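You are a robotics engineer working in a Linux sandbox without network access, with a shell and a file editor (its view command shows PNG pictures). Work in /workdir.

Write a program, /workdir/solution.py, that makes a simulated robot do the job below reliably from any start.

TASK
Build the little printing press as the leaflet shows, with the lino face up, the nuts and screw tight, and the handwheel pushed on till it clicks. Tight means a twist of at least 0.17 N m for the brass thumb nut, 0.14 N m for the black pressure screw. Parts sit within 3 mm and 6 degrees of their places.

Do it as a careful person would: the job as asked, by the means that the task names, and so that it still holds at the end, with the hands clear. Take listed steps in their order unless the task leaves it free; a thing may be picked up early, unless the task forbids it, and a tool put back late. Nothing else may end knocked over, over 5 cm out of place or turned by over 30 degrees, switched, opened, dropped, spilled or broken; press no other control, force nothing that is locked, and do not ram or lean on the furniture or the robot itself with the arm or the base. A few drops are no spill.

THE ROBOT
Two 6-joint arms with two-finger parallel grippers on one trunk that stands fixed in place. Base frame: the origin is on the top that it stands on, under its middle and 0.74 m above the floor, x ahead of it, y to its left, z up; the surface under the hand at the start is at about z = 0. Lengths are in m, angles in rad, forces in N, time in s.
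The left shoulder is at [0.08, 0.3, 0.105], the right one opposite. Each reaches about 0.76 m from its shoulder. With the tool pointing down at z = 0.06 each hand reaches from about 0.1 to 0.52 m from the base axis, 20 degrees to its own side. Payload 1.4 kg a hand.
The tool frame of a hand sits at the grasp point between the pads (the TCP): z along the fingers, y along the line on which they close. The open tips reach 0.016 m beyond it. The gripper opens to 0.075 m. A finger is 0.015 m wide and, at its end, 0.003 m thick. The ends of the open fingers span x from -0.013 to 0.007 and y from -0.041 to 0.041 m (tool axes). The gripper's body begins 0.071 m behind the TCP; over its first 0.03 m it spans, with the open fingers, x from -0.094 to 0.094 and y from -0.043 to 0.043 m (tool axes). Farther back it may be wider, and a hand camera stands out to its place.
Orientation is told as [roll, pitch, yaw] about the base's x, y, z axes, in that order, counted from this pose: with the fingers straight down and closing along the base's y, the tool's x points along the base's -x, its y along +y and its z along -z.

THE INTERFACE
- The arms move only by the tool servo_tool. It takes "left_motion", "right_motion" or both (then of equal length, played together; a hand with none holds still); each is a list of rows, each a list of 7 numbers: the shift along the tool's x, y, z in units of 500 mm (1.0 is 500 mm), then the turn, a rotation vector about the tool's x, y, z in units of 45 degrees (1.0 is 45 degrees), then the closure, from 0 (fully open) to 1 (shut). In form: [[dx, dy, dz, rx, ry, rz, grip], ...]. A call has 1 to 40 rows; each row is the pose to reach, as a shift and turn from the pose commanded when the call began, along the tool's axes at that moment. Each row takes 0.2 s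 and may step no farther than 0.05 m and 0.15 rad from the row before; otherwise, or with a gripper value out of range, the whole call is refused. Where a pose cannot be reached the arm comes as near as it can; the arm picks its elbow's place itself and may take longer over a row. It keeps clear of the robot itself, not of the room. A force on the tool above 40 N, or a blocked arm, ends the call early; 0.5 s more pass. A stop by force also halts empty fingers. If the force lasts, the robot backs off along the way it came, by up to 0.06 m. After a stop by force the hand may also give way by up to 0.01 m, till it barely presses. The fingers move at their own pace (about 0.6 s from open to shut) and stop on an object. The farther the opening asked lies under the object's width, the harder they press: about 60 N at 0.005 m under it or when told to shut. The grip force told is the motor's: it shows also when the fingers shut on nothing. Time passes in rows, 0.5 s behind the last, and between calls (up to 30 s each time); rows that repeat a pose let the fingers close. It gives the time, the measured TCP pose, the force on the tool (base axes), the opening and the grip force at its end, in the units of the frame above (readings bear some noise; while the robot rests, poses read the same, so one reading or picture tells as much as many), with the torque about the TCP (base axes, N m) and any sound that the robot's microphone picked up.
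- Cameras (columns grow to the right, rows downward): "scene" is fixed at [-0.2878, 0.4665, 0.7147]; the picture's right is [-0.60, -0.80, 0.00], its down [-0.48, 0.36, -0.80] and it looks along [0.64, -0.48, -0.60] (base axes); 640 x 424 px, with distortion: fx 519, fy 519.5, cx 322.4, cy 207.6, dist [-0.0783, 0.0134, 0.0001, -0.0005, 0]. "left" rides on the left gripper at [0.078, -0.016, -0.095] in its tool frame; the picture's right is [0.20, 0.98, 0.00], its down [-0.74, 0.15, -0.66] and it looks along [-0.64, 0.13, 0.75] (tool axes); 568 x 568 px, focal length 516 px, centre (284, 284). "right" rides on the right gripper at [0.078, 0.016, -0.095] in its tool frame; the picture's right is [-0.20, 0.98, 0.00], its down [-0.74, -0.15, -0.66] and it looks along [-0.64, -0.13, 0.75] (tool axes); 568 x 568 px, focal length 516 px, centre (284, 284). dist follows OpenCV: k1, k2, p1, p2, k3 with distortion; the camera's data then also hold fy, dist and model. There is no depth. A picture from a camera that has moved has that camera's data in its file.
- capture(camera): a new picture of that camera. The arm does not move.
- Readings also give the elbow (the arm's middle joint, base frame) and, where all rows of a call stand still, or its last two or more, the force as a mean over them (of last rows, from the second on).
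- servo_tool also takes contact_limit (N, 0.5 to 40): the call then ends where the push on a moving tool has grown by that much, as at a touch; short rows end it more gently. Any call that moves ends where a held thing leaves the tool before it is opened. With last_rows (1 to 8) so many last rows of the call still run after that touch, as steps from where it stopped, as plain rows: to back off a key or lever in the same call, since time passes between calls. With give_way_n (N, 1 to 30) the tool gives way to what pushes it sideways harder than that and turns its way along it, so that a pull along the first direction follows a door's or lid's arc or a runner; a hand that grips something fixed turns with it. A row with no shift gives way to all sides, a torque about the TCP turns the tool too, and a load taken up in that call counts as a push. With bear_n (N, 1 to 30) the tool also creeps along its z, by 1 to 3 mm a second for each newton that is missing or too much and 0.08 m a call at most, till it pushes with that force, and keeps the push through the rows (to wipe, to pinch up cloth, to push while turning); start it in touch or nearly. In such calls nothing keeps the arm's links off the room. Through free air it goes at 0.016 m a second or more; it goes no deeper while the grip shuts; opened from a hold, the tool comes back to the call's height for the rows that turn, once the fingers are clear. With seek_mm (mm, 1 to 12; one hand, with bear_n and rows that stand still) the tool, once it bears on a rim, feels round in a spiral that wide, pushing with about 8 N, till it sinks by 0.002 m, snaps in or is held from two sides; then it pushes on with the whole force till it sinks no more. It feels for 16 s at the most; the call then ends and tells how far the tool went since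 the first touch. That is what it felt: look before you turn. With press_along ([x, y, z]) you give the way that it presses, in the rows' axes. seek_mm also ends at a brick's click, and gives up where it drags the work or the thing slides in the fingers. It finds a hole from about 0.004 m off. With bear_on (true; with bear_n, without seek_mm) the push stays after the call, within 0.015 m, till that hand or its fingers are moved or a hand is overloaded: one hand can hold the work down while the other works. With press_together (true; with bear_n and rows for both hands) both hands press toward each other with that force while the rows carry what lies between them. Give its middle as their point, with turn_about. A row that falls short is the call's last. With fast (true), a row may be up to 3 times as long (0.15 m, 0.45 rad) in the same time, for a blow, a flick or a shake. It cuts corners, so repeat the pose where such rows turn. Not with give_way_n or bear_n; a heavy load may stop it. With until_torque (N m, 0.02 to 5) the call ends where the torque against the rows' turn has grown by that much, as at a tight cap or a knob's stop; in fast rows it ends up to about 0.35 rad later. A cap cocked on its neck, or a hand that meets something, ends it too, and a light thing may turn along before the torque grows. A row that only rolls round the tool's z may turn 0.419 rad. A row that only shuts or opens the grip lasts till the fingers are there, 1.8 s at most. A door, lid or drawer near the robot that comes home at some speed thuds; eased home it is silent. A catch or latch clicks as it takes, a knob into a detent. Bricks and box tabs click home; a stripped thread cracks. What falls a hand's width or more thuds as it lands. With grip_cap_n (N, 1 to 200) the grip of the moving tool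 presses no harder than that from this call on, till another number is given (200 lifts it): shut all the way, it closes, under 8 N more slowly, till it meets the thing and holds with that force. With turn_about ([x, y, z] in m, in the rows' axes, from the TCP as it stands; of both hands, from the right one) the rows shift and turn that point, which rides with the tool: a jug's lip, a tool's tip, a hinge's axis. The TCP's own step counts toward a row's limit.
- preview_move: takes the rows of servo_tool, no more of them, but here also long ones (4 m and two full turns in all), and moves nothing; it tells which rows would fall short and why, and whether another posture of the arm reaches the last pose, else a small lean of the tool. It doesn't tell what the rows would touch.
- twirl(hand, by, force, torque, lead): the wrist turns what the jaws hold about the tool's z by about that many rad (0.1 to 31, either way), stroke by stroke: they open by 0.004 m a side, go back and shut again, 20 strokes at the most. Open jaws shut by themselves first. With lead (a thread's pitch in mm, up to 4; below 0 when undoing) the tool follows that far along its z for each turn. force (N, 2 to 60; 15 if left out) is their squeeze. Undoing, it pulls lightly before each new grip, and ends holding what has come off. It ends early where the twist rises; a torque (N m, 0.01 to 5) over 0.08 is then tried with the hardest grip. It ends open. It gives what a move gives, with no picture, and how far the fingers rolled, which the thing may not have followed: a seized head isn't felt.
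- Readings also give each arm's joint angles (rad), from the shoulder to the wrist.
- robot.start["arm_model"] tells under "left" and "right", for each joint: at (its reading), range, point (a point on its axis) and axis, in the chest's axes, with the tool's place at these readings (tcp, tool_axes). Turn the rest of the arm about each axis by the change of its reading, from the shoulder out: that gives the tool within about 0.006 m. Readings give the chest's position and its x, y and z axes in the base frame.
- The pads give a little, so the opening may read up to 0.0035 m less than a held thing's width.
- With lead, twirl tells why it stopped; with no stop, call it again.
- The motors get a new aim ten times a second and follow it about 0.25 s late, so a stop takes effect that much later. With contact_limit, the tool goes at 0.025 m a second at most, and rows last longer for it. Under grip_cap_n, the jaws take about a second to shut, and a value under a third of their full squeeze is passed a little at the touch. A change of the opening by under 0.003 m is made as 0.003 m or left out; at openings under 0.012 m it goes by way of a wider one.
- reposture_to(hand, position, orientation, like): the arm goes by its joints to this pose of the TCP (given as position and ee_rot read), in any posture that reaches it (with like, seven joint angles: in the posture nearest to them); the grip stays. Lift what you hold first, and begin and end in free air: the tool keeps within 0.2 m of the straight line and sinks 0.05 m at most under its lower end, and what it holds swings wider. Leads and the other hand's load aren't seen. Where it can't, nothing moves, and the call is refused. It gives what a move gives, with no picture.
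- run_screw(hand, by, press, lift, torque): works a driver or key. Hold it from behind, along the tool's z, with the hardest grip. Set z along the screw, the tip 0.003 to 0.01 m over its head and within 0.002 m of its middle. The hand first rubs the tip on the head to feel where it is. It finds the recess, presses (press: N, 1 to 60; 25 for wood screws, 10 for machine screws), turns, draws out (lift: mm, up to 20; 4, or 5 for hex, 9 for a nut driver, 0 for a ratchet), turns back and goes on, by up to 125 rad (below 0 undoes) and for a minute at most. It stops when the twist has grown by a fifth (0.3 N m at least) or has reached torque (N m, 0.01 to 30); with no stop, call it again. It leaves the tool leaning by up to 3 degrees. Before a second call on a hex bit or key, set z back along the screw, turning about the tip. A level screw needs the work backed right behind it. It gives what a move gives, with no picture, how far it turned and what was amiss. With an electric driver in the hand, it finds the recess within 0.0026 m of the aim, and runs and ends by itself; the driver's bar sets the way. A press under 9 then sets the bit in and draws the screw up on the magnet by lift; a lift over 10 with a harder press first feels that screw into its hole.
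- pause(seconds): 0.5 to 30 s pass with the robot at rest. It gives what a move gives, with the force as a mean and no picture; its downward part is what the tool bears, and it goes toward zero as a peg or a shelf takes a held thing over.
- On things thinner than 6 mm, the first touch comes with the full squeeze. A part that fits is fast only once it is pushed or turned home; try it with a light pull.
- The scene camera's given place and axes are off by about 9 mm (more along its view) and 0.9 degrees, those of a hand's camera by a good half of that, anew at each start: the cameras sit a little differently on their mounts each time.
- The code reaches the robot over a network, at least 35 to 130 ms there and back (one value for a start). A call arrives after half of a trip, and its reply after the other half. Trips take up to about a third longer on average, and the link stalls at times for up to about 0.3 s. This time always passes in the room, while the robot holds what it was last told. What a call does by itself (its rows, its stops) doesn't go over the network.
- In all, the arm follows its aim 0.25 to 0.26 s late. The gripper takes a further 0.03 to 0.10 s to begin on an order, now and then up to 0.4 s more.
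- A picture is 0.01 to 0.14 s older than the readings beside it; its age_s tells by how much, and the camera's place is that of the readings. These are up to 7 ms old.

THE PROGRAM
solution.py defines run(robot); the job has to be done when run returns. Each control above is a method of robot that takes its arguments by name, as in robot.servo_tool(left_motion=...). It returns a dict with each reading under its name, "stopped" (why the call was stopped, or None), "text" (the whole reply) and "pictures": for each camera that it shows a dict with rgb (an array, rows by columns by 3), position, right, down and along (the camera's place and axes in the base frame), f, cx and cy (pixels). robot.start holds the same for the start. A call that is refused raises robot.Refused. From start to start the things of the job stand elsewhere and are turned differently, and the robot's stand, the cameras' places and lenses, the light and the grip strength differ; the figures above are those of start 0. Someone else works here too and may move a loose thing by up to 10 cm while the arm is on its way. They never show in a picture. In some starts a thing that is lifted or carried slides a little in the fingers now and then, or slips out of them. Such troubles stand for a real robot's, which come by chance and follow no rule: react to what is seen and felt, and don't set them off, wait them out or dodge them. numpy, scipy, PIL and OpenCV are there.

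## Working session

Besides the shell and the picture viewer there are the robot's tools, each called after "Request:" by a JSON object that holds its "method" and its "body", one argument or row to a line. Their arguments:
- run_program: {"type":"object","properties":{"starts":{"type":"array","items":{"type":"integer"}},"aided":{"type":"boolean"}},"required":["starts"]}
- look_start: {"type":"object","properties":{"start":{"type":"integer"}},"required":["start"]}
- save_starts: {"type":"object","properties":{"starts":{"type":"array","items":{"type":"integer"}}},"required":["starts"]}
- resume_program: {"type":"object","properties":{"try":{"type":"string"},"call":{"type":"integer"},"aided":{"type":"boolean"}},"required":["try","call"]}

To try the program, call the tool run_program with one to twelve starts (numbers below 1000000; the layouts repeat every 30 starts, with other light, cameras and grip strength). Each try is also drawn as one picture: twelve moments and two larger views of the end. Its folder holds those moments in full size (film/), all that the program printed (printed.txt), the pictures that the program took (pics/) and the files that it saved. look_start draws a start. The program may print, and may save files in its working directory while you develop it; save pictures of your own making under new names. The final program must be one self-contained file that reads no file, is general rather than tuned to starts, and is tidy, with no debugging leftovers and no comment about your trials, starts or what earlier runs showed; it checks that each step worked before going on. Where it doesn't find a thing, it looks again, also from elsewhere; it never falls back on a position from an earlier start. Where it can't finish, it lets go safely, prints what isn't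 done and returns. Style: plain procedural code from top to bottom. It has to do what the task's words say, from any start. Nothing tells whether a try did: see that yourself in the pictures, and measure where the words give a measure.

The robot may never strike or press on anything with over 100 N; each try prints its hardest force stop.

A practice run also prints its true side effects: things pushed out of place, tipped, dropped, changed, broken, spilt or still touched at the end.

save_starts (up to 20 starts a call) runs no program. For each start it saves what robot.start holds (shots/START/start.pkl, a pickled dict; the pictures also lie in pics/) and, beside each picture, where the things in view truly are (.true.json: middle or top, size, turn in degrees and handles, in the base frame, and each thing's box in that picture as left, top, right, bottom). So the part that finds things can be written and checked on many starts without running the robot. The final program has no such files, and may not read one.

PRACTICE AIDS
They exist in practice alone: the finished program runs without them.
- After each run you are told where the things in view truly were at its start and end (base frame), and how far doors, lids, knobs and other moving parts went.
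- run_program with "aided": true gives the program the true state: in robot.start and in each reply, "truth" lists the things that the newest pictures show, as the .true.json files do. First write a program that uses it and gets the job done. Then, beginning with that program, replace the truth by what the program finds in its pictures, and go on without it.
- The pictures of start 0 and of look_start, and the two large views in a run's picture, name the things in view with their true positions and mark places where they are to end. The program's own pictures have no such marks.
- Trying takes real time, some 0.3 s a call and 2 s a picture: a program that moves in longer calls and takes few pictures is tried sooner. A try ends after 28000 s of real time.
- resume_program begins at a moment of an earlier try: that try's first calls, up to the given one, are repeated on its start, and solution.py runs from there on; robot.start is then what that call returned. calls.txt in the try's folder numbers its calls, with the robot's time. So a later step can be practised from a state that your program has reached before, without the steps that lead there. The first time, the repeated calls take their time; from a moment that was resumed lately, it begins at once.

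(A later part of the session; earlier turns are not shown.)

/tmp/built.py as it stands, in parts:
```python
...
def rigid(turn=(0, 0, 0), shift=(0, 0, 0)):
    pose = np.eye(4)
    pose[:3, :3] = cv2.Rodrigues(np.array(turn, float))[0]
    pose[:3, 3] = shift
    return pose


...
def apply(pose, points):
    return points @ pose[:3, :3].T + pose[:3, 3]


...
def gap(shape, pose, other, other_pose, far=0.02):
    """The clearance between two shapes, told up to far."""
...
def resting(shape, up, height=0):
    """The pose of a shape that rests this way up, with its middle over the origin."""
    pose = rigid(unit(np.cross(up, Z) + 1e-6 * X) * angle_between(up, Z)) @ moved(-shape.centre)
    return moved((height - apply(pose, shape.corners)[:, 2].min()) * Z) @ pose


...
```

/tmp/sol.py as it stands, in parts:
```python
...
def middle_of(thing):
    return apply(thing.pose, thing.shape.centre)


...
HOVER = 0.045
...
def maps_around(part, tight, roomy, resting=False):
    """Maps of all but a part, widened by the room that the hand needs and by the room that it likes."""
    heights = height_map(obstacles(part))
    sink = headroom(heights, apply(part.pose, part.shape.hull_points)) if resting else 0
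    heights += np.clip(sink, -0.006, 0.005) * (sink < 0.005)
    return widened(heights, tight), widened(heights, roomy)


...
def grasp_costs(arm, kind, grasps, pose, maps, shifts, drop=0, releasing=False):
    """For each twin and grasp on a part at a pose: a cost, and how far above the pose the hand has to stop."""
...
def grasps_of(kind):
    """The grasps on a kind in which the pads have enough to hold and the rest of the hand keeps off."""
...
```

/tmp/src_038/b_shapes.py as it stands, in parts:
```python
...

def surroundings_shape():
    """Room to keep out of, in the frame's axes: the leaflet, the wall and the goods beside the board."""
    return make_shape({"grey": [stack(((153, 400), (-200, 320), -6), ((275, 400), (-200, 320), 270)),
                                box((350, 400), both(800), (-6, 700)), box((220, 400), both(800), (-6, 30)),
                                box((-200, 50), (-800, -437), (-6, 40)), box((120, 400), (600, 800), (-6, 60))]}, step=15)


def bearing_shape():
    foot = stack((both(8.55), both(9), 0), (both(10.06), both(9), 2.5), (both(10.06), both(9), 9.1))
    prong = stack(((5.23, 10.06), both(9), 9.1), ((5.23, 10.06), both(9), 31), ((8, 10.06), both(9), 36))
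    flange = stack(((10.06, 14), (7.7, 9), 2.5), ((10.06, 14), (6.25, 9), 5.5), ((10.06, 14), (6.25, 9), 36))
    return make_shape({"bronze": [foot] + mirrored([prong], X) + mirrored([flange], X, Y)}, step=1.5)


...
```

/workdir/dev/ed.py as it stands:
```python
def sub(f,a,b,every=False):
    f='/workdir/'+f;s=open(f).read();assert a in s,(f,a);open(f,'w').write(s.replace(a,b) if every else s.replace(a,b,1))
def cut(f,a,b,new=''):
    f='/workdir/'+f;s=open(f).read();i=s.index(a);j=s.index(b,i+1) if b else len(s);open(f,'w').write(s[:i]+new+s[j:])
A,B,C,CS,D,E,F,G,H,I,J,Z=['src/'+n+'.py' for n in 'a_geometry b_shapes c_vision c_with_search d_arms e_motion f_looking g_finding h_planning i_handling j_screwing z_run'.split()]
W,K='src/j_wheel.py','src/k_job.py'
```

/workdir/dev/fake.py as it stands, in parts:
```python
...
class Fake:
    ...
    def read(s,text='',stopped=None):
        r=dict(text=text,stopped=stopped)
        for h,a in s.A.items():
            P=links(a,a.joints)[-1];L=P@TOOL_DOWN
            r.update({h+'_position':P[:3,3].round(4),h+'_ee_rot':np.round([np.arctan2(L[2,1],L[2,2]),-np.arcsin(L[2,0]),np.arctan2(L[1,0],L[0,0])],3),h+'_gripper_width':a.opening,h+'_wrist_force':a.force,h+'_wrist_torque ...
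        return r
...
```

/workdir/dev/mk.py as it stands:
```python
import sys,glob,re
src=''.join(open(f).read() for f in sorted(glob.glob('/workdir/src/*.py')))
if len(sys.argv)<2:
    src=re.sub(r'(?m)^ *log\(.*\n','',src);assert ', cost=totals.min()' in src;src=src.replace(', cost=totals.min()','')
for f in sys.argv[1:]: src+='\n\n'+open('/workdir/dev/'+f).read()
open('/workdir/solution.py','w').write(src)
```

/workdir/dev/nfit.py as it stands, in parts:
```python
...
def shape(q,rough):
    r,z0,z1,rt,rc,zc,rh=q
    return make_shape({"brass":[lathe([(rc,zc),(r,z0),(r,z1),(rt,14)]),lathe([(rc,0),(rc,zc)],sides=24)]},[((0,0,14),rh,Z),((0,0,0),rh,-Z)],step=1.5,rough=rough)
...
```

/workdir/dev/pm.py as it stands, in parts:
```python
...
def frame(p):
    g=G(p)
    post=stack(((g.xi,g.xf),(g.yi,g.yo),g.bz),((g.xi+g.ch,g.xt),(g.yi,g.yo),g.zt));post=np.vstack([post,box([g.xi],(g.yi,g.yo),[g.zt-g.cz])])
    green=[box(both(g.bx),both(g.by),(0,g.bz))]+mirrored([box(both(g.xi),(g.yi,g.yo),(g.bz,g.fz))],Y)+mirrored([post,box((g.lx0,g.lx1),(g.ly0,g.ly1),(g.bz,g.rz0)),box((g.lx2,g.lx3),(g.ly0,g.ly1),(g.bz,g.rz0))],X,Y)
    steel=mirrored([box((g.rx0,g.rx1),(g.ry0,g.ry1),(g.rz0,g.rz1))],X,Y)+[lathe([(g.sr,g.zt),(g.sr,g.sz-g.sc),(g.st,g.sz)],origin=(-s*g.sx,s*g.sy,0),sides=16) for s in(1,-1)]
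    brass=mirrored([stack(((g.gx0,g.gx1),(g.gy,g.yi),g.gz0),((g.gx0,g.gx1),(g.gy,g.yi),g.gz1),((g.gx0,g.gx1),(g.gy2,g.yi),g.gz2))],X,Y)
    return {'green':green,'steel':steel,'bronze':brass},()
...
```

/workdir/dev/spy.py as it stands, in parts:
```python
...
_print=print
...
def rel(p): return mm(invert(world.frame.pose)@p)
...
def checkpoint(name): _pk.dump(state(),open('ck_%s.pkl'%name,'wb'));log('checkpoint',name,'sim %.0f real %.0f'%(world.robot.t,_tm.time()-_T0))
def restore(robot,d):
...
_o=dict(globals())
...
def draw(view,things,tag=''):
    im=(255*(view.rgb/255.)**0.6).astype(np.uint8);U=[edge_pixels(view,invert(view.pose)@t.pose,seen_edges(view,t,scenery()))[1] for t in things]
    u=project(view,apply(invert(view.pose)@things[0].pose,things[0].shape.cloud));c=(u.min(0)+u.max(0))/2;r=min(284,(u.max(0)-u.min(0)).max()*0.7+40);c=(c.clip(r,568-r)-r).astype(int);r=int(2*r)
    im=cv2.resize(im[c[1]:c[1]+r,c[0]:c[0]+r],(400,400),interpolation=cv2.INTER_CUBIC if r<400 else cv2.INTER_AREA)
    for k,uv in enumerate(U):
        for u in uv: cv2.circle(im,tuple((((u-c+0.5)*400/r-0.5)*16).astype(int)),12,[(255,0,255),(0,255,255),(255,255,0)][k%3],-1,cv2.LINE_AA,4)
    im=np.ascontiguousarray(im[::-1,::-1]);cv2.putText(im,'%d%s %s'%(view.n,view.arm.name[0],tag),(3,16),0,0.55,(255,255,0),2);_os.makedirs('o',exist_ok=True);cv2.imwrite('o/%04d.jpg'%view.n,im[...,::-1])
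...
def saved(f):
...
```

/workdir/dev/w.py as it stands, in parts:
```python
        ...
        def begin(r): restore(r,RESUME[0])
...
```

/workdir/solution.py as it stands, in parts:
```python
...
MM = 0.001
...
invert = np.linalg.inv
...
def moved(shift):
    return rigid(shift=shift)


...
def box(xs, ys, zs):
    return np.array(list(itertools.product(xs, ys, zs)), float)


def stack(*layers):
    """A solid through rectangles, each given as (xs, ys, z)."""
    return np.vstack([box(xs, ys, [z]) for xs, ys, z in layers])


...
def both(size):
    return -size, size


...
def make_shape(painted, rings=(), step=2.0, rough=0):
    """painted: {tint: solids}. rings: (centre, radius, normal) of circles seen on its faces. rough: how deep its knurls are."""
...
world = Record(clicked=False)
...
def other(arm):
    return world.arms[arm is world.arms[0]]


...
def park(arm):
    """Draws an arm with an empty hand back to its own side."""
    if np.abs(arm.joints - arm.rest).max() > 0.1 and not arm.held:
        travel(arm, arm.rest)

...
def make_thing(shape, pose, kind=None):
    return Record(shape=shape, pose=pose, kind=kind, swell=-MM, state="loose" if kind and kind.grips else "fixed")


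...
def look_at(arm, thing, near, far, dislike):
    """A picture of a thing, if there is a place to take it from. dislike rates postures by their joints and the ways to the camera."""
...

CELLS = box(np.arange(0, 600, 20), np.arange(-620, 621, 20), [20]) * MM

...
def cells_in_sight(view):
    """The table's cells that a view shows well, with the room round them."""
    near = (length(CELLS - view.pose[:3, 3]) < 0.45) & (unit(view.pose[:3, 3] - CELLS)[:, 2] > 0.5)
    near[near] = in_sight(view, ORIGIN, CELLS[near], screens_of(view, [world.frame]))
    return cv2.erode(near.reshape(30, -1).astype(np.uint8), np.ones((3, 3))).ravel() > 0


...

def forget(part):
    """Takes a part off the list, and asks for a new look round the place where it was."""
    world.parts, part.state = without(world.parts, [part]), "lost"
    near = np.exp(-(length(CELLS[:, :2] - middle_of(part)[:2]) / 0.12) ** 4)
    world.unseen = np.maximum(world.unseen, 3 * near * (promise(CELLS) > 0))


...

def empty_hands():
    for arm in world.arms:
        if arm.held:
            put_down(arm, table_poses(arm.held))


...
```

```bash
cd /workdir/dev; cat rv.py | head -30; cat cp4.py | head -30; cat w.py; sed -n 1,62p fake.py; cat fk.py
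```

```text
# python rv.py cols size RUN:START:n,n ...  montage of raw views
import sys,glob,cv2; from mont import mont
ims=[];s=int(sys.argv[2])
for a in sys.argv[3:]:
    r,st,ns=a.split(':');d=glob.glob('/workdir/runs/%s_start%s'%(r,st))[0]
    for f in sorted(glob.glob(d+'/v/*.png')):
        if any(int(r.split('-')[0])<=int(f[-8:-4])<=int(r.split('-')[-1]) for r in ns.split(',')):
            im=cv2.resize(cv2.imread(f),(s,s),interpolation=cv2.INTER_AREA)[::-1,::-1,::-1].copy();cv2.putText(im,f[-8:-4],(3,16),0,0.55,(255,255,0),2);ims.append(im)
mont(ims,min(len(ims),int(sys.argv[1])));print(len(ims))
from cp1 import *
N=0
for run,n,k,l in lines([sys.argv[1]],'seat'):
    name=re.search(r'seat (.*) (True|False)',l)[1]
    try: v,part,step=prep(run,n,k,name)
    except Exception as e: continue
    if name=='bed' and abs(unit(v.pose[:3,3]-middle_of(part))[1])<0.7: continue
    nom=nearest_twin(part.kind,base_pose(step)@step.seat,part.pose);lp=logged_pose(l)
    ent=nearest_twin(part.kind,base_pose(step)@step.entry,part.pose)
    if length((lp-ent)[:3,3])<length((lp-nom)[:3,3]): nom=ent
    ok=register(v,SLIDING);s,sh=best_fit(v,part,[nom],(2,2,4,2,2,2));seen=ok and s>=.7 and sh>=.25 and fit_placed(part,step,[v],nom);at=seen and is_at(part,nom);N+=1
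    tr=truth_off(v,part);sft,trn=offset_from(part,nom)
    if at!=('True' in l): print(run,n,name,'was','True' in l,'seen',seen,'%.2f'%s,(sft*1000).round(1),np.degrees(trn).round(0),'true',None if tr is None else tr.round(0),flush=True)
print(N)
# whole run with checkpoints; a step that needs too many calls ends the run
_run=_o['run'];_k=[0];BUDGET=420
def fit_part(step):
    world.robot.stop_at=world.robot.n+BUDGET+200*bool(step.twist);_o['fit_part'](step);checkpoint('s%d'%next(k for k,s in enumerate(STEPS) if s is step))
    world.robot.stop_at=9999
def survey():
    checkpoint('cal');_o['survey']();checkpoint('survey')
    for p in world.parts: log(p.kind.name,'%.2f'%p.credit,(middle_of(p)-world.frame.pose[:3,3])*1000)
def _resume(robot):
    global begin,survey,STEPS
    if RESUME:
        def begin(r): restore(r,RESUME[0])
        def survey(): pass
        f=fit_part
        globals()['fit_part']=lambda step: f(step) if RESUME[1]<=next(k for k,s in enumerate(STEPS) if s is step)<STOP else None
    _run(robot)
def print(*a):
    if a and isinstance(a[0],Exception) and not isinstance(a[0],Trouble): log(''.join(_tb.format_exception(a[0])))
    log('PRINT',*a)
    if str(a[0]).startswith(('Not done','The press is')): _print(*a)
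RESUME=None;STOP=14;LIMIT=8000
run=saved(_resume)
# kinematic stand-in for the simulator, with a plain renderer
from dv import *
from lay import layout
NAMES={'bronze fork bearing':'bearing','black pressure block':'block','steel roller':'steel roller','black rubber roller':'rubber roller','press bed':'bed','lino block':'lino','steel yoke':'yoke','green bridge plate':'bridge','brass thumb nut':'nut','black pressure screw':'screw','red handwheel':'handwheel'}
G=build('a','b','c','d');globals().update(G)
KINDS=make_kinds();KINDS['frame']=make_kind('frame',frame_shape(),'green',[Z],[]);BOARD=board_shape()
def truth_pose(t):
    k=KINDS[NAMES[t['name']]];y=np.radians(t['yaw']);R=rigid(Z*(y+PI/2));n=k.name
    if n in('steel roller','rubber roller','handwheel'): R=np.eye(4)
    elif t['tilt']>3: R=R@rigid(X*np.radians(t['tilt']))
    if n=='bearing' and t['tilt']>60 and t['centre'][2]>0.0175-0.006*(t['centre'][0]<0.16): R=rigid(Z*y)@rigid(Y*PI/2)
    P=moved(t['centre'])@R@moved(-k.shape.centre)
    return k,P
def true_things(s):
    F,T=layout(s);F=moved([F[0],F[1],0.006]);P=[]
    for t in T:
        if t['name'] in NAMES:
            k,pose=truth_pose(t)
            if not any(p.kind is k and length(p.pose[:3,3]-pose[:3,3])<0.005 for p in P): P.append(Record(kind=k,shape=k.shape,pose=pose))
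    for n,at in dict(block=(.12,.07,0),lino=(-.2,.15,-.006),screw=(.1,.25,0),bearing=(-.2,.08,-.006),bridge=(.085,-.1,0),nut=(.05,-.34,0)).items():
        k=KINDS[n]
        if sum(p.kind is k for p in P)<1+(n in('block','bearing','nut')): P.append(Record(kind=k,shape=k.shape,pose=F@moved(at)@resting(k.shape,k.ups[0])))
    k=KINDS['rubber roller']
    if not any(p.kind is k for p in P): P.append(Record(kind=k,shape=k.shape,pose=F@moved((-.03,-.195,.02))))
    return F,P
COL=dict(green=(20,70,45),steel=(150,145,135),bronze=(130,80,35),brass=(170,140,50),black=(18,18,20),red=(150,25,20),wood=(190,155,105),print=(150,140,125),grey=(105,105,102))
def render(cam,things,f=516.4):
    uv=np.stack(np.meshgrid(np.arange(568.),np.arange(568.)),-1);D=np.dstack([(uv-283.5)/f,np.ones((568,568))]).astype(np.float32)
    W=D@cam[:3,:3].T;zb=np.where(W[...,2]<-1e-3,-cam[2,3]/np.minimum(W[...,2],-1e-3),9);im=np.zeros((568,568,3))+(175,140,95)
    for t in things:
        rel=invert(cam)@t.pose;back=invert(rel);ends=list(t.shape.first)+[None]
        for i,sol in enumerate(t.shape.solids):
            p=apply(rel,sol)
            if p[:,2].max()<0.01: continue
            u=p[:,:2]/np.maximum(p[:,2:],0.005)*f+283.5;a=np.floor(u.min(0)).clip(0,568).astype(int);b=np.ceil(u.max(0)+1).clip(0,568).astype(int)
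            if (b<=a).any(): continue
            sl=np.s_[a[1]:b[1],a[0]:b[0]];pl=t.shape.planes[ends[i]:ends[i+1]].astype(np.float32);n=pl[:,:3]@back[:3,:3].astype(np.float32)
            s=D[sl]@n.T;s[np.abs(s)<1e-9]=1e-9;m=-(pl[:,:3]@back[:3,3]+pl[:,3]).astype(np.float32)/s;e=np.where(s<0,m,0);k=e.argmax(2);e=e.max(2);hit=(e<np.where(s>0,m,9).min(2))&(e<zb[sl])&(e>0.005)
            tint=t.shape.tint[np.abs((t.shape.skin[:,:3]@pl[:,:3].T+pl[:,3]).max(1)).argmin()]
            sh=0.7+0.42*(pl[:,:3]@t.pose[:3,:3].T)@unit(np.array([-.5,.35,.8]));zb[sl][hit]=e[hit];im[sl][hit]=sh[k[hit],None]*COL[tint]
    return (cv2.GaussianBlur(im,(0,0),0.8)+np.random.normal(0,1.5,im.shape)).clip(0,255).astype(np.uint8)
class Fake:
    fake=True
    class Refused(Exception): pass
    def __init__(s,n,blind=False):
        rng=s.rng=np.random.default_rng(n);st=pickle.load(open(f'/workdir/shots/{n%30}/start.pkl','rb'));s.A={};s.blind=blind;s.rows=0;s.calls=-2;s.pics=0;s.warned=set()
        F,s.parts=true_things(n);s.fix=[Record(shape=KINDS['frame'].shape,pose=F,kind=KINDS['frame']),Record(shape=BOARD,pose=F,kind=Record(name='board'))];s.F=F;s.seats=[]
        for h in('left','right'):
            a=s.A[h]=make_arm(st,h);a.joints=solve(a,read_pose(st,h));a.cmd=links(a,a.joints+rng.normal(0,.003,6))[-1];a.opening=0.075
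            a.errors=rng.normal(size=18)*([.03]*6+[.03]*6+[.003,.003,.005]+[.004]*3);a.eye=a.lens@untwist(a.errors[12:]);a.force=np.zeros(3)
        s.start={**st,**s.read(),'pictures':{h:s.capture(h)['pictures'][h] for h in s.A}}
    def read(s,text='',stopped=None):
        r=dict(text=text,stopped=stopped)
        for h,a in s.A.items():
            P=links(a,a.joints)[-1];L=P@TOOL_DOWN
            r.update({h+'_position':P[:3,3].round(4),h+'_ee_rot':np.round([np.arctan2(L[2,1],L[2,2]),-np.arcsin(L[2,0]),np.arctan2(L[1,0],L[0,0])],3),h+'_gripper_width':a.opening,h+'_wrist_force':a.force,h+'_wrist_torque':np.zeros(3),h+'_grasp_force':0})
        return r
    def capture(s,camera):
        a=s.A[camera];s.pics+=1;s.calls+=1;C=links(a,a.joints)[-1]@a.lens
        hands=[Record(shape=fingers_shape(round(b.opening*1000)) if b is a else hand_shape(b.side,5*round(b.opening*200)),pose=tool_at(b,b.joints)) for b in s.A.values()]
        s.last=render(camera_at(a,a.joints),s.fix+s.parts+hands)
        return dict(pictures={camera:dict(rgb=s.last,position=C[:3,3],right=C[:3,0],down=C[:3,1],along=C[:3,2],f=516.4,cx=284.,cy=284.)})
import subprocess,sys,time
p=subprocess.Popen([sys.executable,'/workdir/dev/fake.py']+sys.argv[1:],stdout=open('out.txt','w'),stderr=subprocess.STDOUT)
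rows=[]
while p.poll() is None:
    time.sleep(2)
    except Exception: pass
print(rows[::6]);print(open('out.txt').read()[-200:])
```

```bash
cd /workdir/dev; cat > /tmp/e39.py <<'E'
from ed import *
cut(B,'def surroundings_shape():','def bearing_shape','''def leaflet_shape():
    return make_shape({"steel": [stack(((159, 163), both(210), -6), ((293, 297), both(210), 259))]}, step=5)


def surroundings_shape(leaflet=(-200, 340)):
    """Room to keep out of, in the frame's axes: the leaflet between two ys, the wall and the goods beside the board."""
    return make_shape({"grey": [stack(((153, 400), leaflet, -6), ((275, 400), leaflet, 270)),
                                box((350, 400), both(800), (-6, 700)), box((200, 400), (-800, -372), (-6, 26)),
                                box((-200, 50), (-800, -437), (-6, 40)), box((120, 400), (610, 800), (-6, 60)),
                                box((250, 400), (560, 800), (-6, 60))]}, step=15)


''')
sub(G,'np.arange(0, 600, 20), np.arange(-620','np.arange(0, 700, 20), np.arange(-620')
sub(G,'near.reshape(30, -1)','near.reshape(35, -1)')
sub(G,'''def forget(part):''','''def find_leaflet():
    """Narrows the room that is kept for the leaflet to where it stands, since a part may lie close beside it."""
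    guesses = [world.frame.pose @ moved(y * MM * Y) for y in range(10, 140, 10)]
    leaflet = make_thing(leaflet_shape(), guesses[6])
    for arm in world.arms:
        park(other(arm))
        view = look_at(arm, leaflet, 0.42, 0.52, lambda joints, ways: 10 * ways[:, 1] ** 2)
        if view and best_fit(view, leaflet, guesses, (4, 4, 1, 0.3, 1, 0.5))[0] > 0.73:
            middle = (invert(world.frame.pose) @ leaflet.pose)[1, 3] / MM
            world.fixtures[2].shape = surroundings_shape((middle - 218, middle + 218))
            return


def forget(part):''')
sub(K,'''            empty_hands()
            if not part''','''            empty_hands()
            if attempt == 4:
                find_leaflet()
            if not part''')
E
PYTHONPATH=. python /tmp/e39.py; grep -n "def surroundings_shape" -B4 -A9 ../src/b_shapes.py
cat > w6.py <<'E'
def best_fit(view,thing,*a,**k):
    r=_o['best_fit'](view,thing,*a,**k)
    if thing.shape.radius>0.2: _print('leaflet',view.arm.name,'%.2f %.2f'%r,rel(thing.pose));draw(view,[thing],'leaf')
    return r
def _t(robot):
    begin(robot);checkpoint('cal')
    for _ in range(2):
        find_leaflet();world.arms.reverse();world.fixtures[2].shape=surroundings_shape()
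run=saved(_t)
E
cd ..; python dev/mk.py spy.py w.py w6.py; python -m py_compile solution.py
```

```text
35-def leaflet_shape():
36-    return make_shape({"steel": [stack(((159, 163), both(210), -6), ((293, 297), both(210), 259))]}, step=5)
37-
38-
39:def surroundings_shape(leaflet=(-200, 340)):
40-    """Room to keep out of, in the frame's axes: the leaflet between two ys, the wall and the goods beside the board."""
41-    return make_shape({"grey": [stack(((153, 400), leaflet, -6), ((275, 400), leaflet, 270)),
42-                                box((350, 400), both(800), (-6, 700)), box((200, 400), (-800, -372), (-6, 26)),
43-                                box((-200, 50), (-800, -437), (-6, 40)), box((120, 400), (610, 800), (-6, 60)),
44-                                box((250, 400), (560, 800), (-6, 60))]}, step=15)
45-
46-
47-def bearing_shape():
48-    foot = stack((both(8.55), both(9), 0), (both(10.06), both(9), 2.5), (both(10.06), both(9), 9.1))
```

Request:
{"method": "run_program", "body": {
  "starts": [35,68],
  "aided": true
}}

```text
start 35: the program ran to its end; ended at 90 s after 38 calls; force stops 0; side effects: none; picture: runs/039_start35/film.png
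truly, at the start (base frame, m): bronze fork bearing middle [0.142, 0.048, 0.018], turned 67.0 degrees; black pressure block middle [0.33, 0.065, 0.014], turned -90.0 degrees; bronze fork bearing middle [0.22, 0.014, 0.024], turned 16.0 degrees; black pressure block middle [0.359, -0.039, 0.014], turned 159.0 degrees; steel roller middle [0.26, -0.337, 0.026], turned 152.0 degrees; press bed middle [0.39, 0.17, 0.021], turned -90.0 degrees; black rubber roller middle [0.35, -0.325, 0.026], turned 174.0 degrees; steel yoke middle [0.4, 0.035, 0.021], turned -90.0 degrees; green bridge plate middle [0.42, -0.301, 0.021], turned 89.0 degrees; brass thumb nut middle [0.48, -0.506, 0.013], turned -174.0 degrees; brass thumb nut middle [0.405, -0.457, 0.013], turned -7.0 degrees; black pressure screw middle [0.498, 0.143, 0.021], turned -18.0 degrees; red handwheel middle [0.326, -0.442, 0.034], turned -180.0 degrees; press frame middle [0.38, -0.13, 0.079], turned -90.0 degrees; press parts board middle [0.36, -0.13, 0.015], turned -90.0 degrees; press leaflet middle [0.625, -0.112, 0.133], turned -90.0 degrees
truly, at the end (base frame, m): bronze fork bearing middle [0.142, 0.048, 0.018], turned 67.0 degrees; black pressure block middle [0.33, 0.065, 0.014], turned -90.0 degrees; bronze fork bearing middle [0.22, 0.014, 0.024], turned 16.0 degrees; black pressure block middle [0.359, -0.039, 0.014], turned 159.0 degrees; steel roller middle [0.26, -0.337, 0.026], turned 152.0 degrees; press bed middle [0.39, 0.17, 0.021], turned -90.0 degrees; lino block middle [0.264, 0.244, 0.013], turned -120.0 degrees; black rubber roller middle [0.35, -0.325, 0.026], turned 174.0 degrees; steel yoke middle [0.4, 0.035, 0.021], turned -90.0 degrees; green bridge plate middle [0.42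, -0.301, 0.021], turned 89.0 degrees; brass thumb nut middle [0.405, -0.457, 0.013], turned -7.0 degrees; black pressure screw middle [0.498, 0.143, 0.021], turned -18.0 degrees; red handwheel middle [0.326, -0.442, 0.034], turned -180.0 degrees; press frame middle [0.38, -0.13, 0.079], turned -90.0 degrees; press parts board middle [0.36, -0.13, 0.015], turned -90.0 degrees; blue relief ink can middle [0.562, 0.53, 0.027], turned -90.0 degrees
leaflet left 0.92 0.65 [-7.7 21.3  6.4  0.1  0.8 -0.1]
leaflet right 0.87 0.72 [ 4.6 22.7  2.2  0.3 -0.2 -0.3]
real 112 s cpu 28 s calls 38

start 68: the program ran to its end; ended at 103 s after 40 calls; force stops 0; side effects: none; picture: runs/039_start68/film.png
truly, at the start (base frame, m): bronze fork bearing middle [0.241, 0.276, 0.024], turned 77.0 degrees; black pressure block middle [0.452, 0.156, 0.014], turned 144.0 degrees; bronze fork bearing middle [0.215, -0.093, 0.024], turned 171.0 degrees; black pressure block middle [0.486, 0.005, 0.014], turned 2.0 degrees; steel roller middle [0.26, -0.287, 0.026], turned 148.0 degrees; press bed middle [0.39, 0.22, 0.021], turned -90.0 degrees; lino block middle [0.183, 0.05, 0.01], turned 93.0 degrees; black rubber roller middle [0.35, -0.275, 0.026], turned 174.0 degrees; steel yoke middle [0.4, 0.085, 0.021], turned -90.0 degrees; green bridge plate middle [0.484, -0.308, 0.02], turned 40.0 degrees; brass thumb nut middle [0.312, -0.428, 0.013], turned -120.0 degrees; brass thumb nut middle [0.475, -0.39, 0.013], turned -90.0 degrees; black pressure screw middle [0.346, 0.148, 0.021], turned -96.0 degrees; red handwheel middle [0.326, -0.392, 0.034], turned -180.0 degrees; press frame middle [0.38, -0.08, 0.079], turned -90.0 degrees; press parts board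 middle [0.36, -0.08, 0.015], turned -90.0 degrees
truly, at the end (base frame, m): bronze fork bearing middle [0.241, 0.276, 0.024], turned 77.0 degrees; bronze fork bearing middle [0.215, -0.093, 0.024], turned 171.0 degrees; black pressure block middle [0.486, 0.005, 0.014], turned 2.0 degrees; steel roller middle [0.26, -0.287, 0.026], turned 148.0 degrees; press bed middle [0.39, 0.22, 0.021], turned -90.0 degrees; lino block middle [0.183, 0.05, 0.01], turned 93.0 degrees; black rubber roller middle [0.35, -0.275, 0.026], turned 174.0 degrees; steel yoke middle [0.4, 0.085, 0.021], turned -90.0 degrees; green bridge plate middle [0.484, -0.308, 0.02], turned 40.0 degrees; brass thumb nut middle [0.312, -0.428, 0.013], turned -120.0 degrees; brass thumb nut middle [0.475, -0.39, 0.013], turned -90.0 degrees; black pressure screw middle [0.346, 0.148, 0.021], turned -96.0 degrees; red handwheel middle [0.326, -0.392, 0.034], turned -180.0 degrees; press frame middle [0.38, -0.08, 0.079], turned -90.0 degrees; press parts board middle [0.36, -0.08, 0.015], turned -90.0 degrees; press leaflet middle [0.628, 0.046, 0.133], turned -91.0 degrees
leaflet left 0.85 0.69 [ -4.4 120.6   6.1   0.5   0.7   1.2]
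leaflet right 0.92 0.53 [ -6.6 117.9   0.5   0.5  -0.6   2. ]
real 114 s cpu 21 s calls 40
```

```bash
cd /workdir/dev; cat > /tmp/e40.py <<'E'
from ed import *
sub(G,'middle = (invert(world.frame.pose) @ leaflet.pose)[1, 3] / MM','middle = apply(invert(world.frame.pose), middle_of(leaflet))[1] / MM')
E
PYTHONPATH=. python /tmp/e40.py; cat stop10.py nolead.py; sed -n '/__main__/,$p' fake.py; cat > far.py <<'E'
# fake only: after the survey, parts are moved to far places
_sv=survey
def survey():
    _sv();fk=world.robot.r;todo=dict(nut=(.243,-.335),bridge=(.262,-.285),block=(.222,.372),screw=(.19,.41))
    for p in fk.parts:
        if p.kind.name in todo:
            at=todo.pop(p.kind.name);p.pose=fk.F@moved((*at,-.006))@resting(p.shape,p.kind.ups[0])
STOP=11
E
export OMP_NUM_THREADS=1 OPENBLAS_NUM_THREADS=1; for s in 0 23; do mkdir -p /tmp/w$s; (cd /tmp/w$s; python /workdir/dev/fk.py $s spy.py w.py stop10.py nolead.py far.py > o.txt 2>&1 &) ; done; sleep 330; for s in 0 23; do tail -4 /tmp/w$s/o.txt; grep -E "PRINT|checkpoint|plan" /tmp/w$s/log.txt | cut -c1-110; done
```

```text
STEPS=STEPS[:10]
def lead_for(arm,point,force): return joints_for(arm,moved(force*0.0022)@tool_of(arm))-arm.joints
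_pushes=[0]
def push_home(part,step):
    _o['push_home'](part,step);f=world.robot.r;_pushes[0]+=1
    if _pushes[0]>1: min((p for p in f.parts if p.kind.name==step.name),key=lambda p:length((p.pose-part.pose)[:3,3])).pose=f.F@step.seat
if __name__=='__main__':
    import subprocess
    src=''.join(open(f).read() for f in sorted(glob.glob('/workdir/src/*.py')))+''.join('\n\n'+open('/workdir/dev/'+f).read() for f in sys.argv[2:])
    open('/tmp/sol.py','w').write(src)
    for n in sys.argv[1].split(','):
        g={'__name__':'sol'};exec(compile(src,'/tmp/sol.py','exec'),g);r=Fake(int(n));r.seats=[(t.name,t.entry) for t in g['STEPS']];print('== start',n);g['run'](r);print('rows',r.rows,'pictures',r.pics)
32 checkpoint cal sim 0 real 24
70 checkpoint survey sim 0 real 72
72 plan bearing right cost 3.3 w 18 [-13.3   0.   35.5   0.  142.5  -0. ] 0
105 checkpoint s0 sim 0 real 85
107 plan bearing left cost 5.7 w 28 [  0.    4.4  27.9 114.9 114.9 -22.9] 12
125 plan bearing right cost 2.5 w 18 [ -2.   -0.   30.    0.  142.5   0. ] 0
159 checkpoint s1 sim 0 real 111
162 plan steel roller right cost 6.8 w 28 [  -2.1    1.6    7.7 -111.4  105.7    7.3] 0
189 checkpoint s2 sim 0 real 134
192 plan bed right cost 3.9 w 58 [-55.9   0.   15.5   0.  135.   -0. ] 0
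225 checkpoint s3 sim 0 real 144
227 plan lino left cost 4.2 w 54 [ -0.    1.   18.  127.3 127.3   0. ] 12
246 plan lino right cost 1.1 w 44 [-29.1   0.   17.7   0.  135.   -0. ] 0
306 checkpoint s4 sim 0 real 186
315 plan rubber roller right cost 1.9 w 28 [  -0.     3.6    7.9 -114.9  114.9   22.9] 0
342 checkpoint s5 sim 0 real 206
352 plan block right cost 3.3 w 18 [  2.7   0.   20.4  -0.  165.   -0. ] 0
378 checkpoint s6 sim 0 real 224
399 PRINT there is no way to take the block
403 PRINT there is no way to take the block
408 PRINT there is no way to take the block
415 PRINT there is no way to take the block
428 PRINT there is no way to take the block
32 checkpoint cal sim 0 real 25
75 checkpoint survey sim 0 real 81
78 plan bearing left cost 4.4 w 18 [ 10.3   0.   37.4 178.5  -0.  -23.5] 0
110 checkpoint s0 sim 0 real 93
114 plan bearing left cost 2.7 w 18 [  2.   -0.   30.  170.4  -0.  -57.9] 0
150 checkpoint s1 sim 0 real 105
152 plan steel roller left cost 5.9 w 28 [  2.8 -10.6  10.4 111.1 119.3 -46. ] 0
184 checkpoint s2 sim 0 real 126
187 plan bed left cost 3.3 w 58 [-65.4  -0.   14.3   0.  150.   -0. ] 0
219 checkpoint s3 sim 0 real 137
223 plan lino right cost 1.2 w 44 [-29.1   0.   17.7   0.  135.   -0. ] 0
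281 checkpoint s4 sim 0 real 161
288 plan rubber roller left cost 2.3 w 28 [  0.   -3.6   7.9 114.9 114.9 -22.9] 0
317 checkpoint s5 sim 0 real 180
324 plan block left cost 1.7 w 18 [-10.4  -0.   19.9   0.  157.5  -0. ] 0
351 checkpoint s6 sim 0 real 199
365 PRINT there is no way to take the block
369 PRINT there is no way to take the block
373 PRINT there is no way to take the block
380 PRINT there is no way to take the block
395 PRINT there is no way to take the block
```

```bash
cd /workdir/dev; pkill -f fake.py; sleep 1; for s in 0 23; do grep -E "PRINT|plan" /tmp/w$s/log.txt | cut -c1-110 | tail -3; done; cat dv.py | head -30; cat > /tmp/rch.py <<'E'
import sys,glob,os
os.chdir('/tmp/w');src=''.join(open(f).read() for f in sorted(glob.glob('/workdir/src/*.py')))+open('/workdir/dev/spy.py').read();exec(src)
restore(Record(n=0),sys.argv[1]);F=world.frame.pose;_print(F[:3,3])
world.fixtures[2].shape=surroundings_shape((50-218,50+218))
allp=list(world.parts)
for name,up,ys in (('block',0,(-120,300,340,372,420,460)),('screw',0,(300,340,372,420,460)),('nut',0,(-480,-420,-345,-300,-230)),('bridge',0,(-310,-270,-230))):
    part=next(p for p in allp if p.kind.name==name);world.parts=[part];kind=part.kind;grasps=grasps_of(kind)
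    for y in ys:
        row=[]
        for x in (130,160,190,220,245,270):
            best=[]
            for yaw in (0,0.8,1.57):
                part.pose=F@moved((x*MM,y*MM,-0.006))@rigid(yaw*Z)@resting(kind.shape,kind.ups[up])
                if gap(world.fixtures[2].shape,F,part.shape,part.pose)<0: best.append('-');continue
                maps=maps_around(part,2,8,True);arm=world.arms[y<0]
                c,s=grasp_costs(arm,kind,grasps,part.pose,maps,[HOVER*Z,0*Z],8*MM);best.append('%.0f'%c.min() if np.isfinite(c.min()) else 'X')
            row.append('/'.join(best))
        _print(name,y,row,flush=True)
E
export OMP_NUM_THREADS=1 OPENBLAS_NUM_THREADS=1; time python /tmp/rch.py /tmp/w0/ck_survey.pkl
```

```text
681 PRINT there is no way to take the block
681 PRINT the block could not be fitted
682 PRINT Not done: fit the block, fit the yoke, fit the bridge
628 PRINT no block was found
628 PRINT the block could not be fitted
629 PRINT Not done: fit the block, fit the yoke, fit the bridge
# dev helpers
import sys,pickle,glob,time; sys.path.insert(0,'/workdir/dev')
import numpy as np, cv2
from mont import mont,bright,load
np.set_printoptions(linewidth=200,suppress=True,precision=3)
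def build(*names):
    src=''.join(open(f).read() for f in sorted(glob.glob('/workdir/src/*.py')) if not names or f.split('/')[-1][0] in names)
    open('/tmp/built.py','w').write(src); g={'__name__':'built'}; exec(compile(src,'/tmp/built.py','exec'),g); del g['__name__'],g['__doc__']; return g
def overlay(g,view,things,scale=2,crop=None,gam=0.6,pad=14,size=None,occl=None):
    im=(255*(view.rgb/255.)**gam).astype(np.uint8)
    U=[g['edge_pixels'](view,g['invert'](view.pose)@t.pose,g['seen_edges'](view,t,things if occl is None else occl))[1] for t in things]
    if crop is None:
        u=U[0] if len(U[0]) else np.array([[0,0],[568,568]]);c=(u.min(0)+u.max(0))/2;r=min(284,(u.max(0)-u.min(0)).max()/2+pad);c=c.clip(r,568-r)
        crop=[int(c[0]-r),int(c[1]-r),int(c[0]+r),int(c[1]+r)]
    if size: scale=size/(crop[2]-crop[0])
    im=cv2.resize(im[crop[1]:crop[3],crop[0]:crop[2]],None,fx=scale,fy=scale,interpolation=cv2.INTER_CUBIC if scale>1 else cv2.INTER_AREA)
    for k,uv in enumerate(U):
        for u in uv: cv2.circle(im,tuple((((u-crop[:2]+0.5)*scale-0.5)*16).astype(int)),12,[(255,0,255),(0,255,255),(255,255,0),(0,80,255)][k%4],-1,cv2.LINE_AA,4)
    return np.ascontiguousarray(im[::-1,::-1])
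[ 0.4 -0.1  0. ]
block -120 ['0/0/0', '-/-/-', '-/-/-', '-/-/-', '-/-/-', '-/-/-']
block 300 ['0/0/0', '0/0/0', '3/1/3', 'X/X/X', 'X/X/X', 'X/X/X']
block 340 ['0/0/0', '0/0/0', '0/0/0', '0/0/0', '0/0/0', '0/0/0']
block 372 ['0/0/0', '0/0/0', '0/0/0', '0/0/0', '0/0/0', '0/0/0']
block 420 ['0/0/0', '0/0/0', '0/0/0', '0/0/0', '0/0/0', '0/0/0']
block 460 ['0/0/0', '0/0/0', '0/0/0', '0/0/0', '0/0/0', '0/0/0']Traceback (most recent call last):
  File "/tmp/rch.py", line 7, in <module>
    part=next(p for p in allp if p.kind.name==name);world.parts=[part];kind=part.kind;grasps=grasps_of(kind)
StopIteration

real	0m23.689s
user	0m19.097s
sys	0m1.825s
```

```bash
cd /workdir/dev; sed -i "s/part=next(p for p in allp if p.kind.name==name)/part=make_thing(world.kinds[name].shape,HERE,world.kinds[name])/; s/(('block',0,(-120,300,340,372,420,460)),/(/" /tmp/rch.py; export OMP_NUM_THREADS=1 OPENBLAS_NUM_THREADS=1; time python /tmp/rch.py /tmp/w0/ck_survey.pkl
```

```text
[ 0.4 -0.1  0. ]
screw 300 ['0/0/0', '0/1/0', '1/1/1', '1/1/1', '2/1/1', '2/2/2']
screw 340 ['0/0/0', '0/0/0', '0/1/1', '0/1/1', '0/1/1', '0/1/1']
screw 372 ['0/0/0', '0/0/1', '0/0/1', '0/0/1', '0/1/1', '0/1/1']
screw 420 ['0/0/0', '0/0/1', '0/0/1', '0/0/1', '0/0/1', '0/1/1']
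screw 460 ['0/0/0', '0/0/1', '0/0/1', '0/0/1', '0/0/1', '0/0/1']
nut -480 ['0/0/0', '0/0/0', '-/-/-', '-/-/-', '-/-/-', '-/-/-']
nut -420 ['0/0/0', '0/0/0', '-/-/-', '-/-/-', '-/-/-', '-/-/-']
nut -345 ['0/0/0', '0/0/0', '0/0/0', '0/0/0', '0/0/0', '0/0/0']
nut -300 ['0/0/0', '0/0/0', '0/0/0', '0/0/0', '0/0/0', '0/0/0']
nut -230 ['0/0/0', '0/0/0', '0/0/0', '0/0/0', '0/0/0', '0/0/0']
bridge -310 ['0/0/0', '1/0/0', 'X/0/0', 'X/0/0', 'X/0/0', 'X/0/0']
bridge -270 ['0/0/0', '1/0/0', 'X/0/0', 'X/0/0', 'X/0/0', 'X/X/0']
bridge -230 ['0/0/0', 'X/0/0', 'X/1/0', 'X/2/1', 'X/X/1', 'X/X/1']
real	1m47.335s
user	1m17.339s
sys	0m14.513s
```

```bash
cd /workdir; python dev/mk.py; python -m py_compile solution.py; cp solution.py /tmp/final_040.py; cp -r src /tmp/src_040; md5sum solution.py; pgrep -fa python | head -3; rm -rf runs/00* runs/01*; df -h /workdir | tail -1
```

```text
5a8ca9f0b334e572a74fc03e8cb1acef  solution.py
/dev/vda        252G   26G   56G  33% /
```

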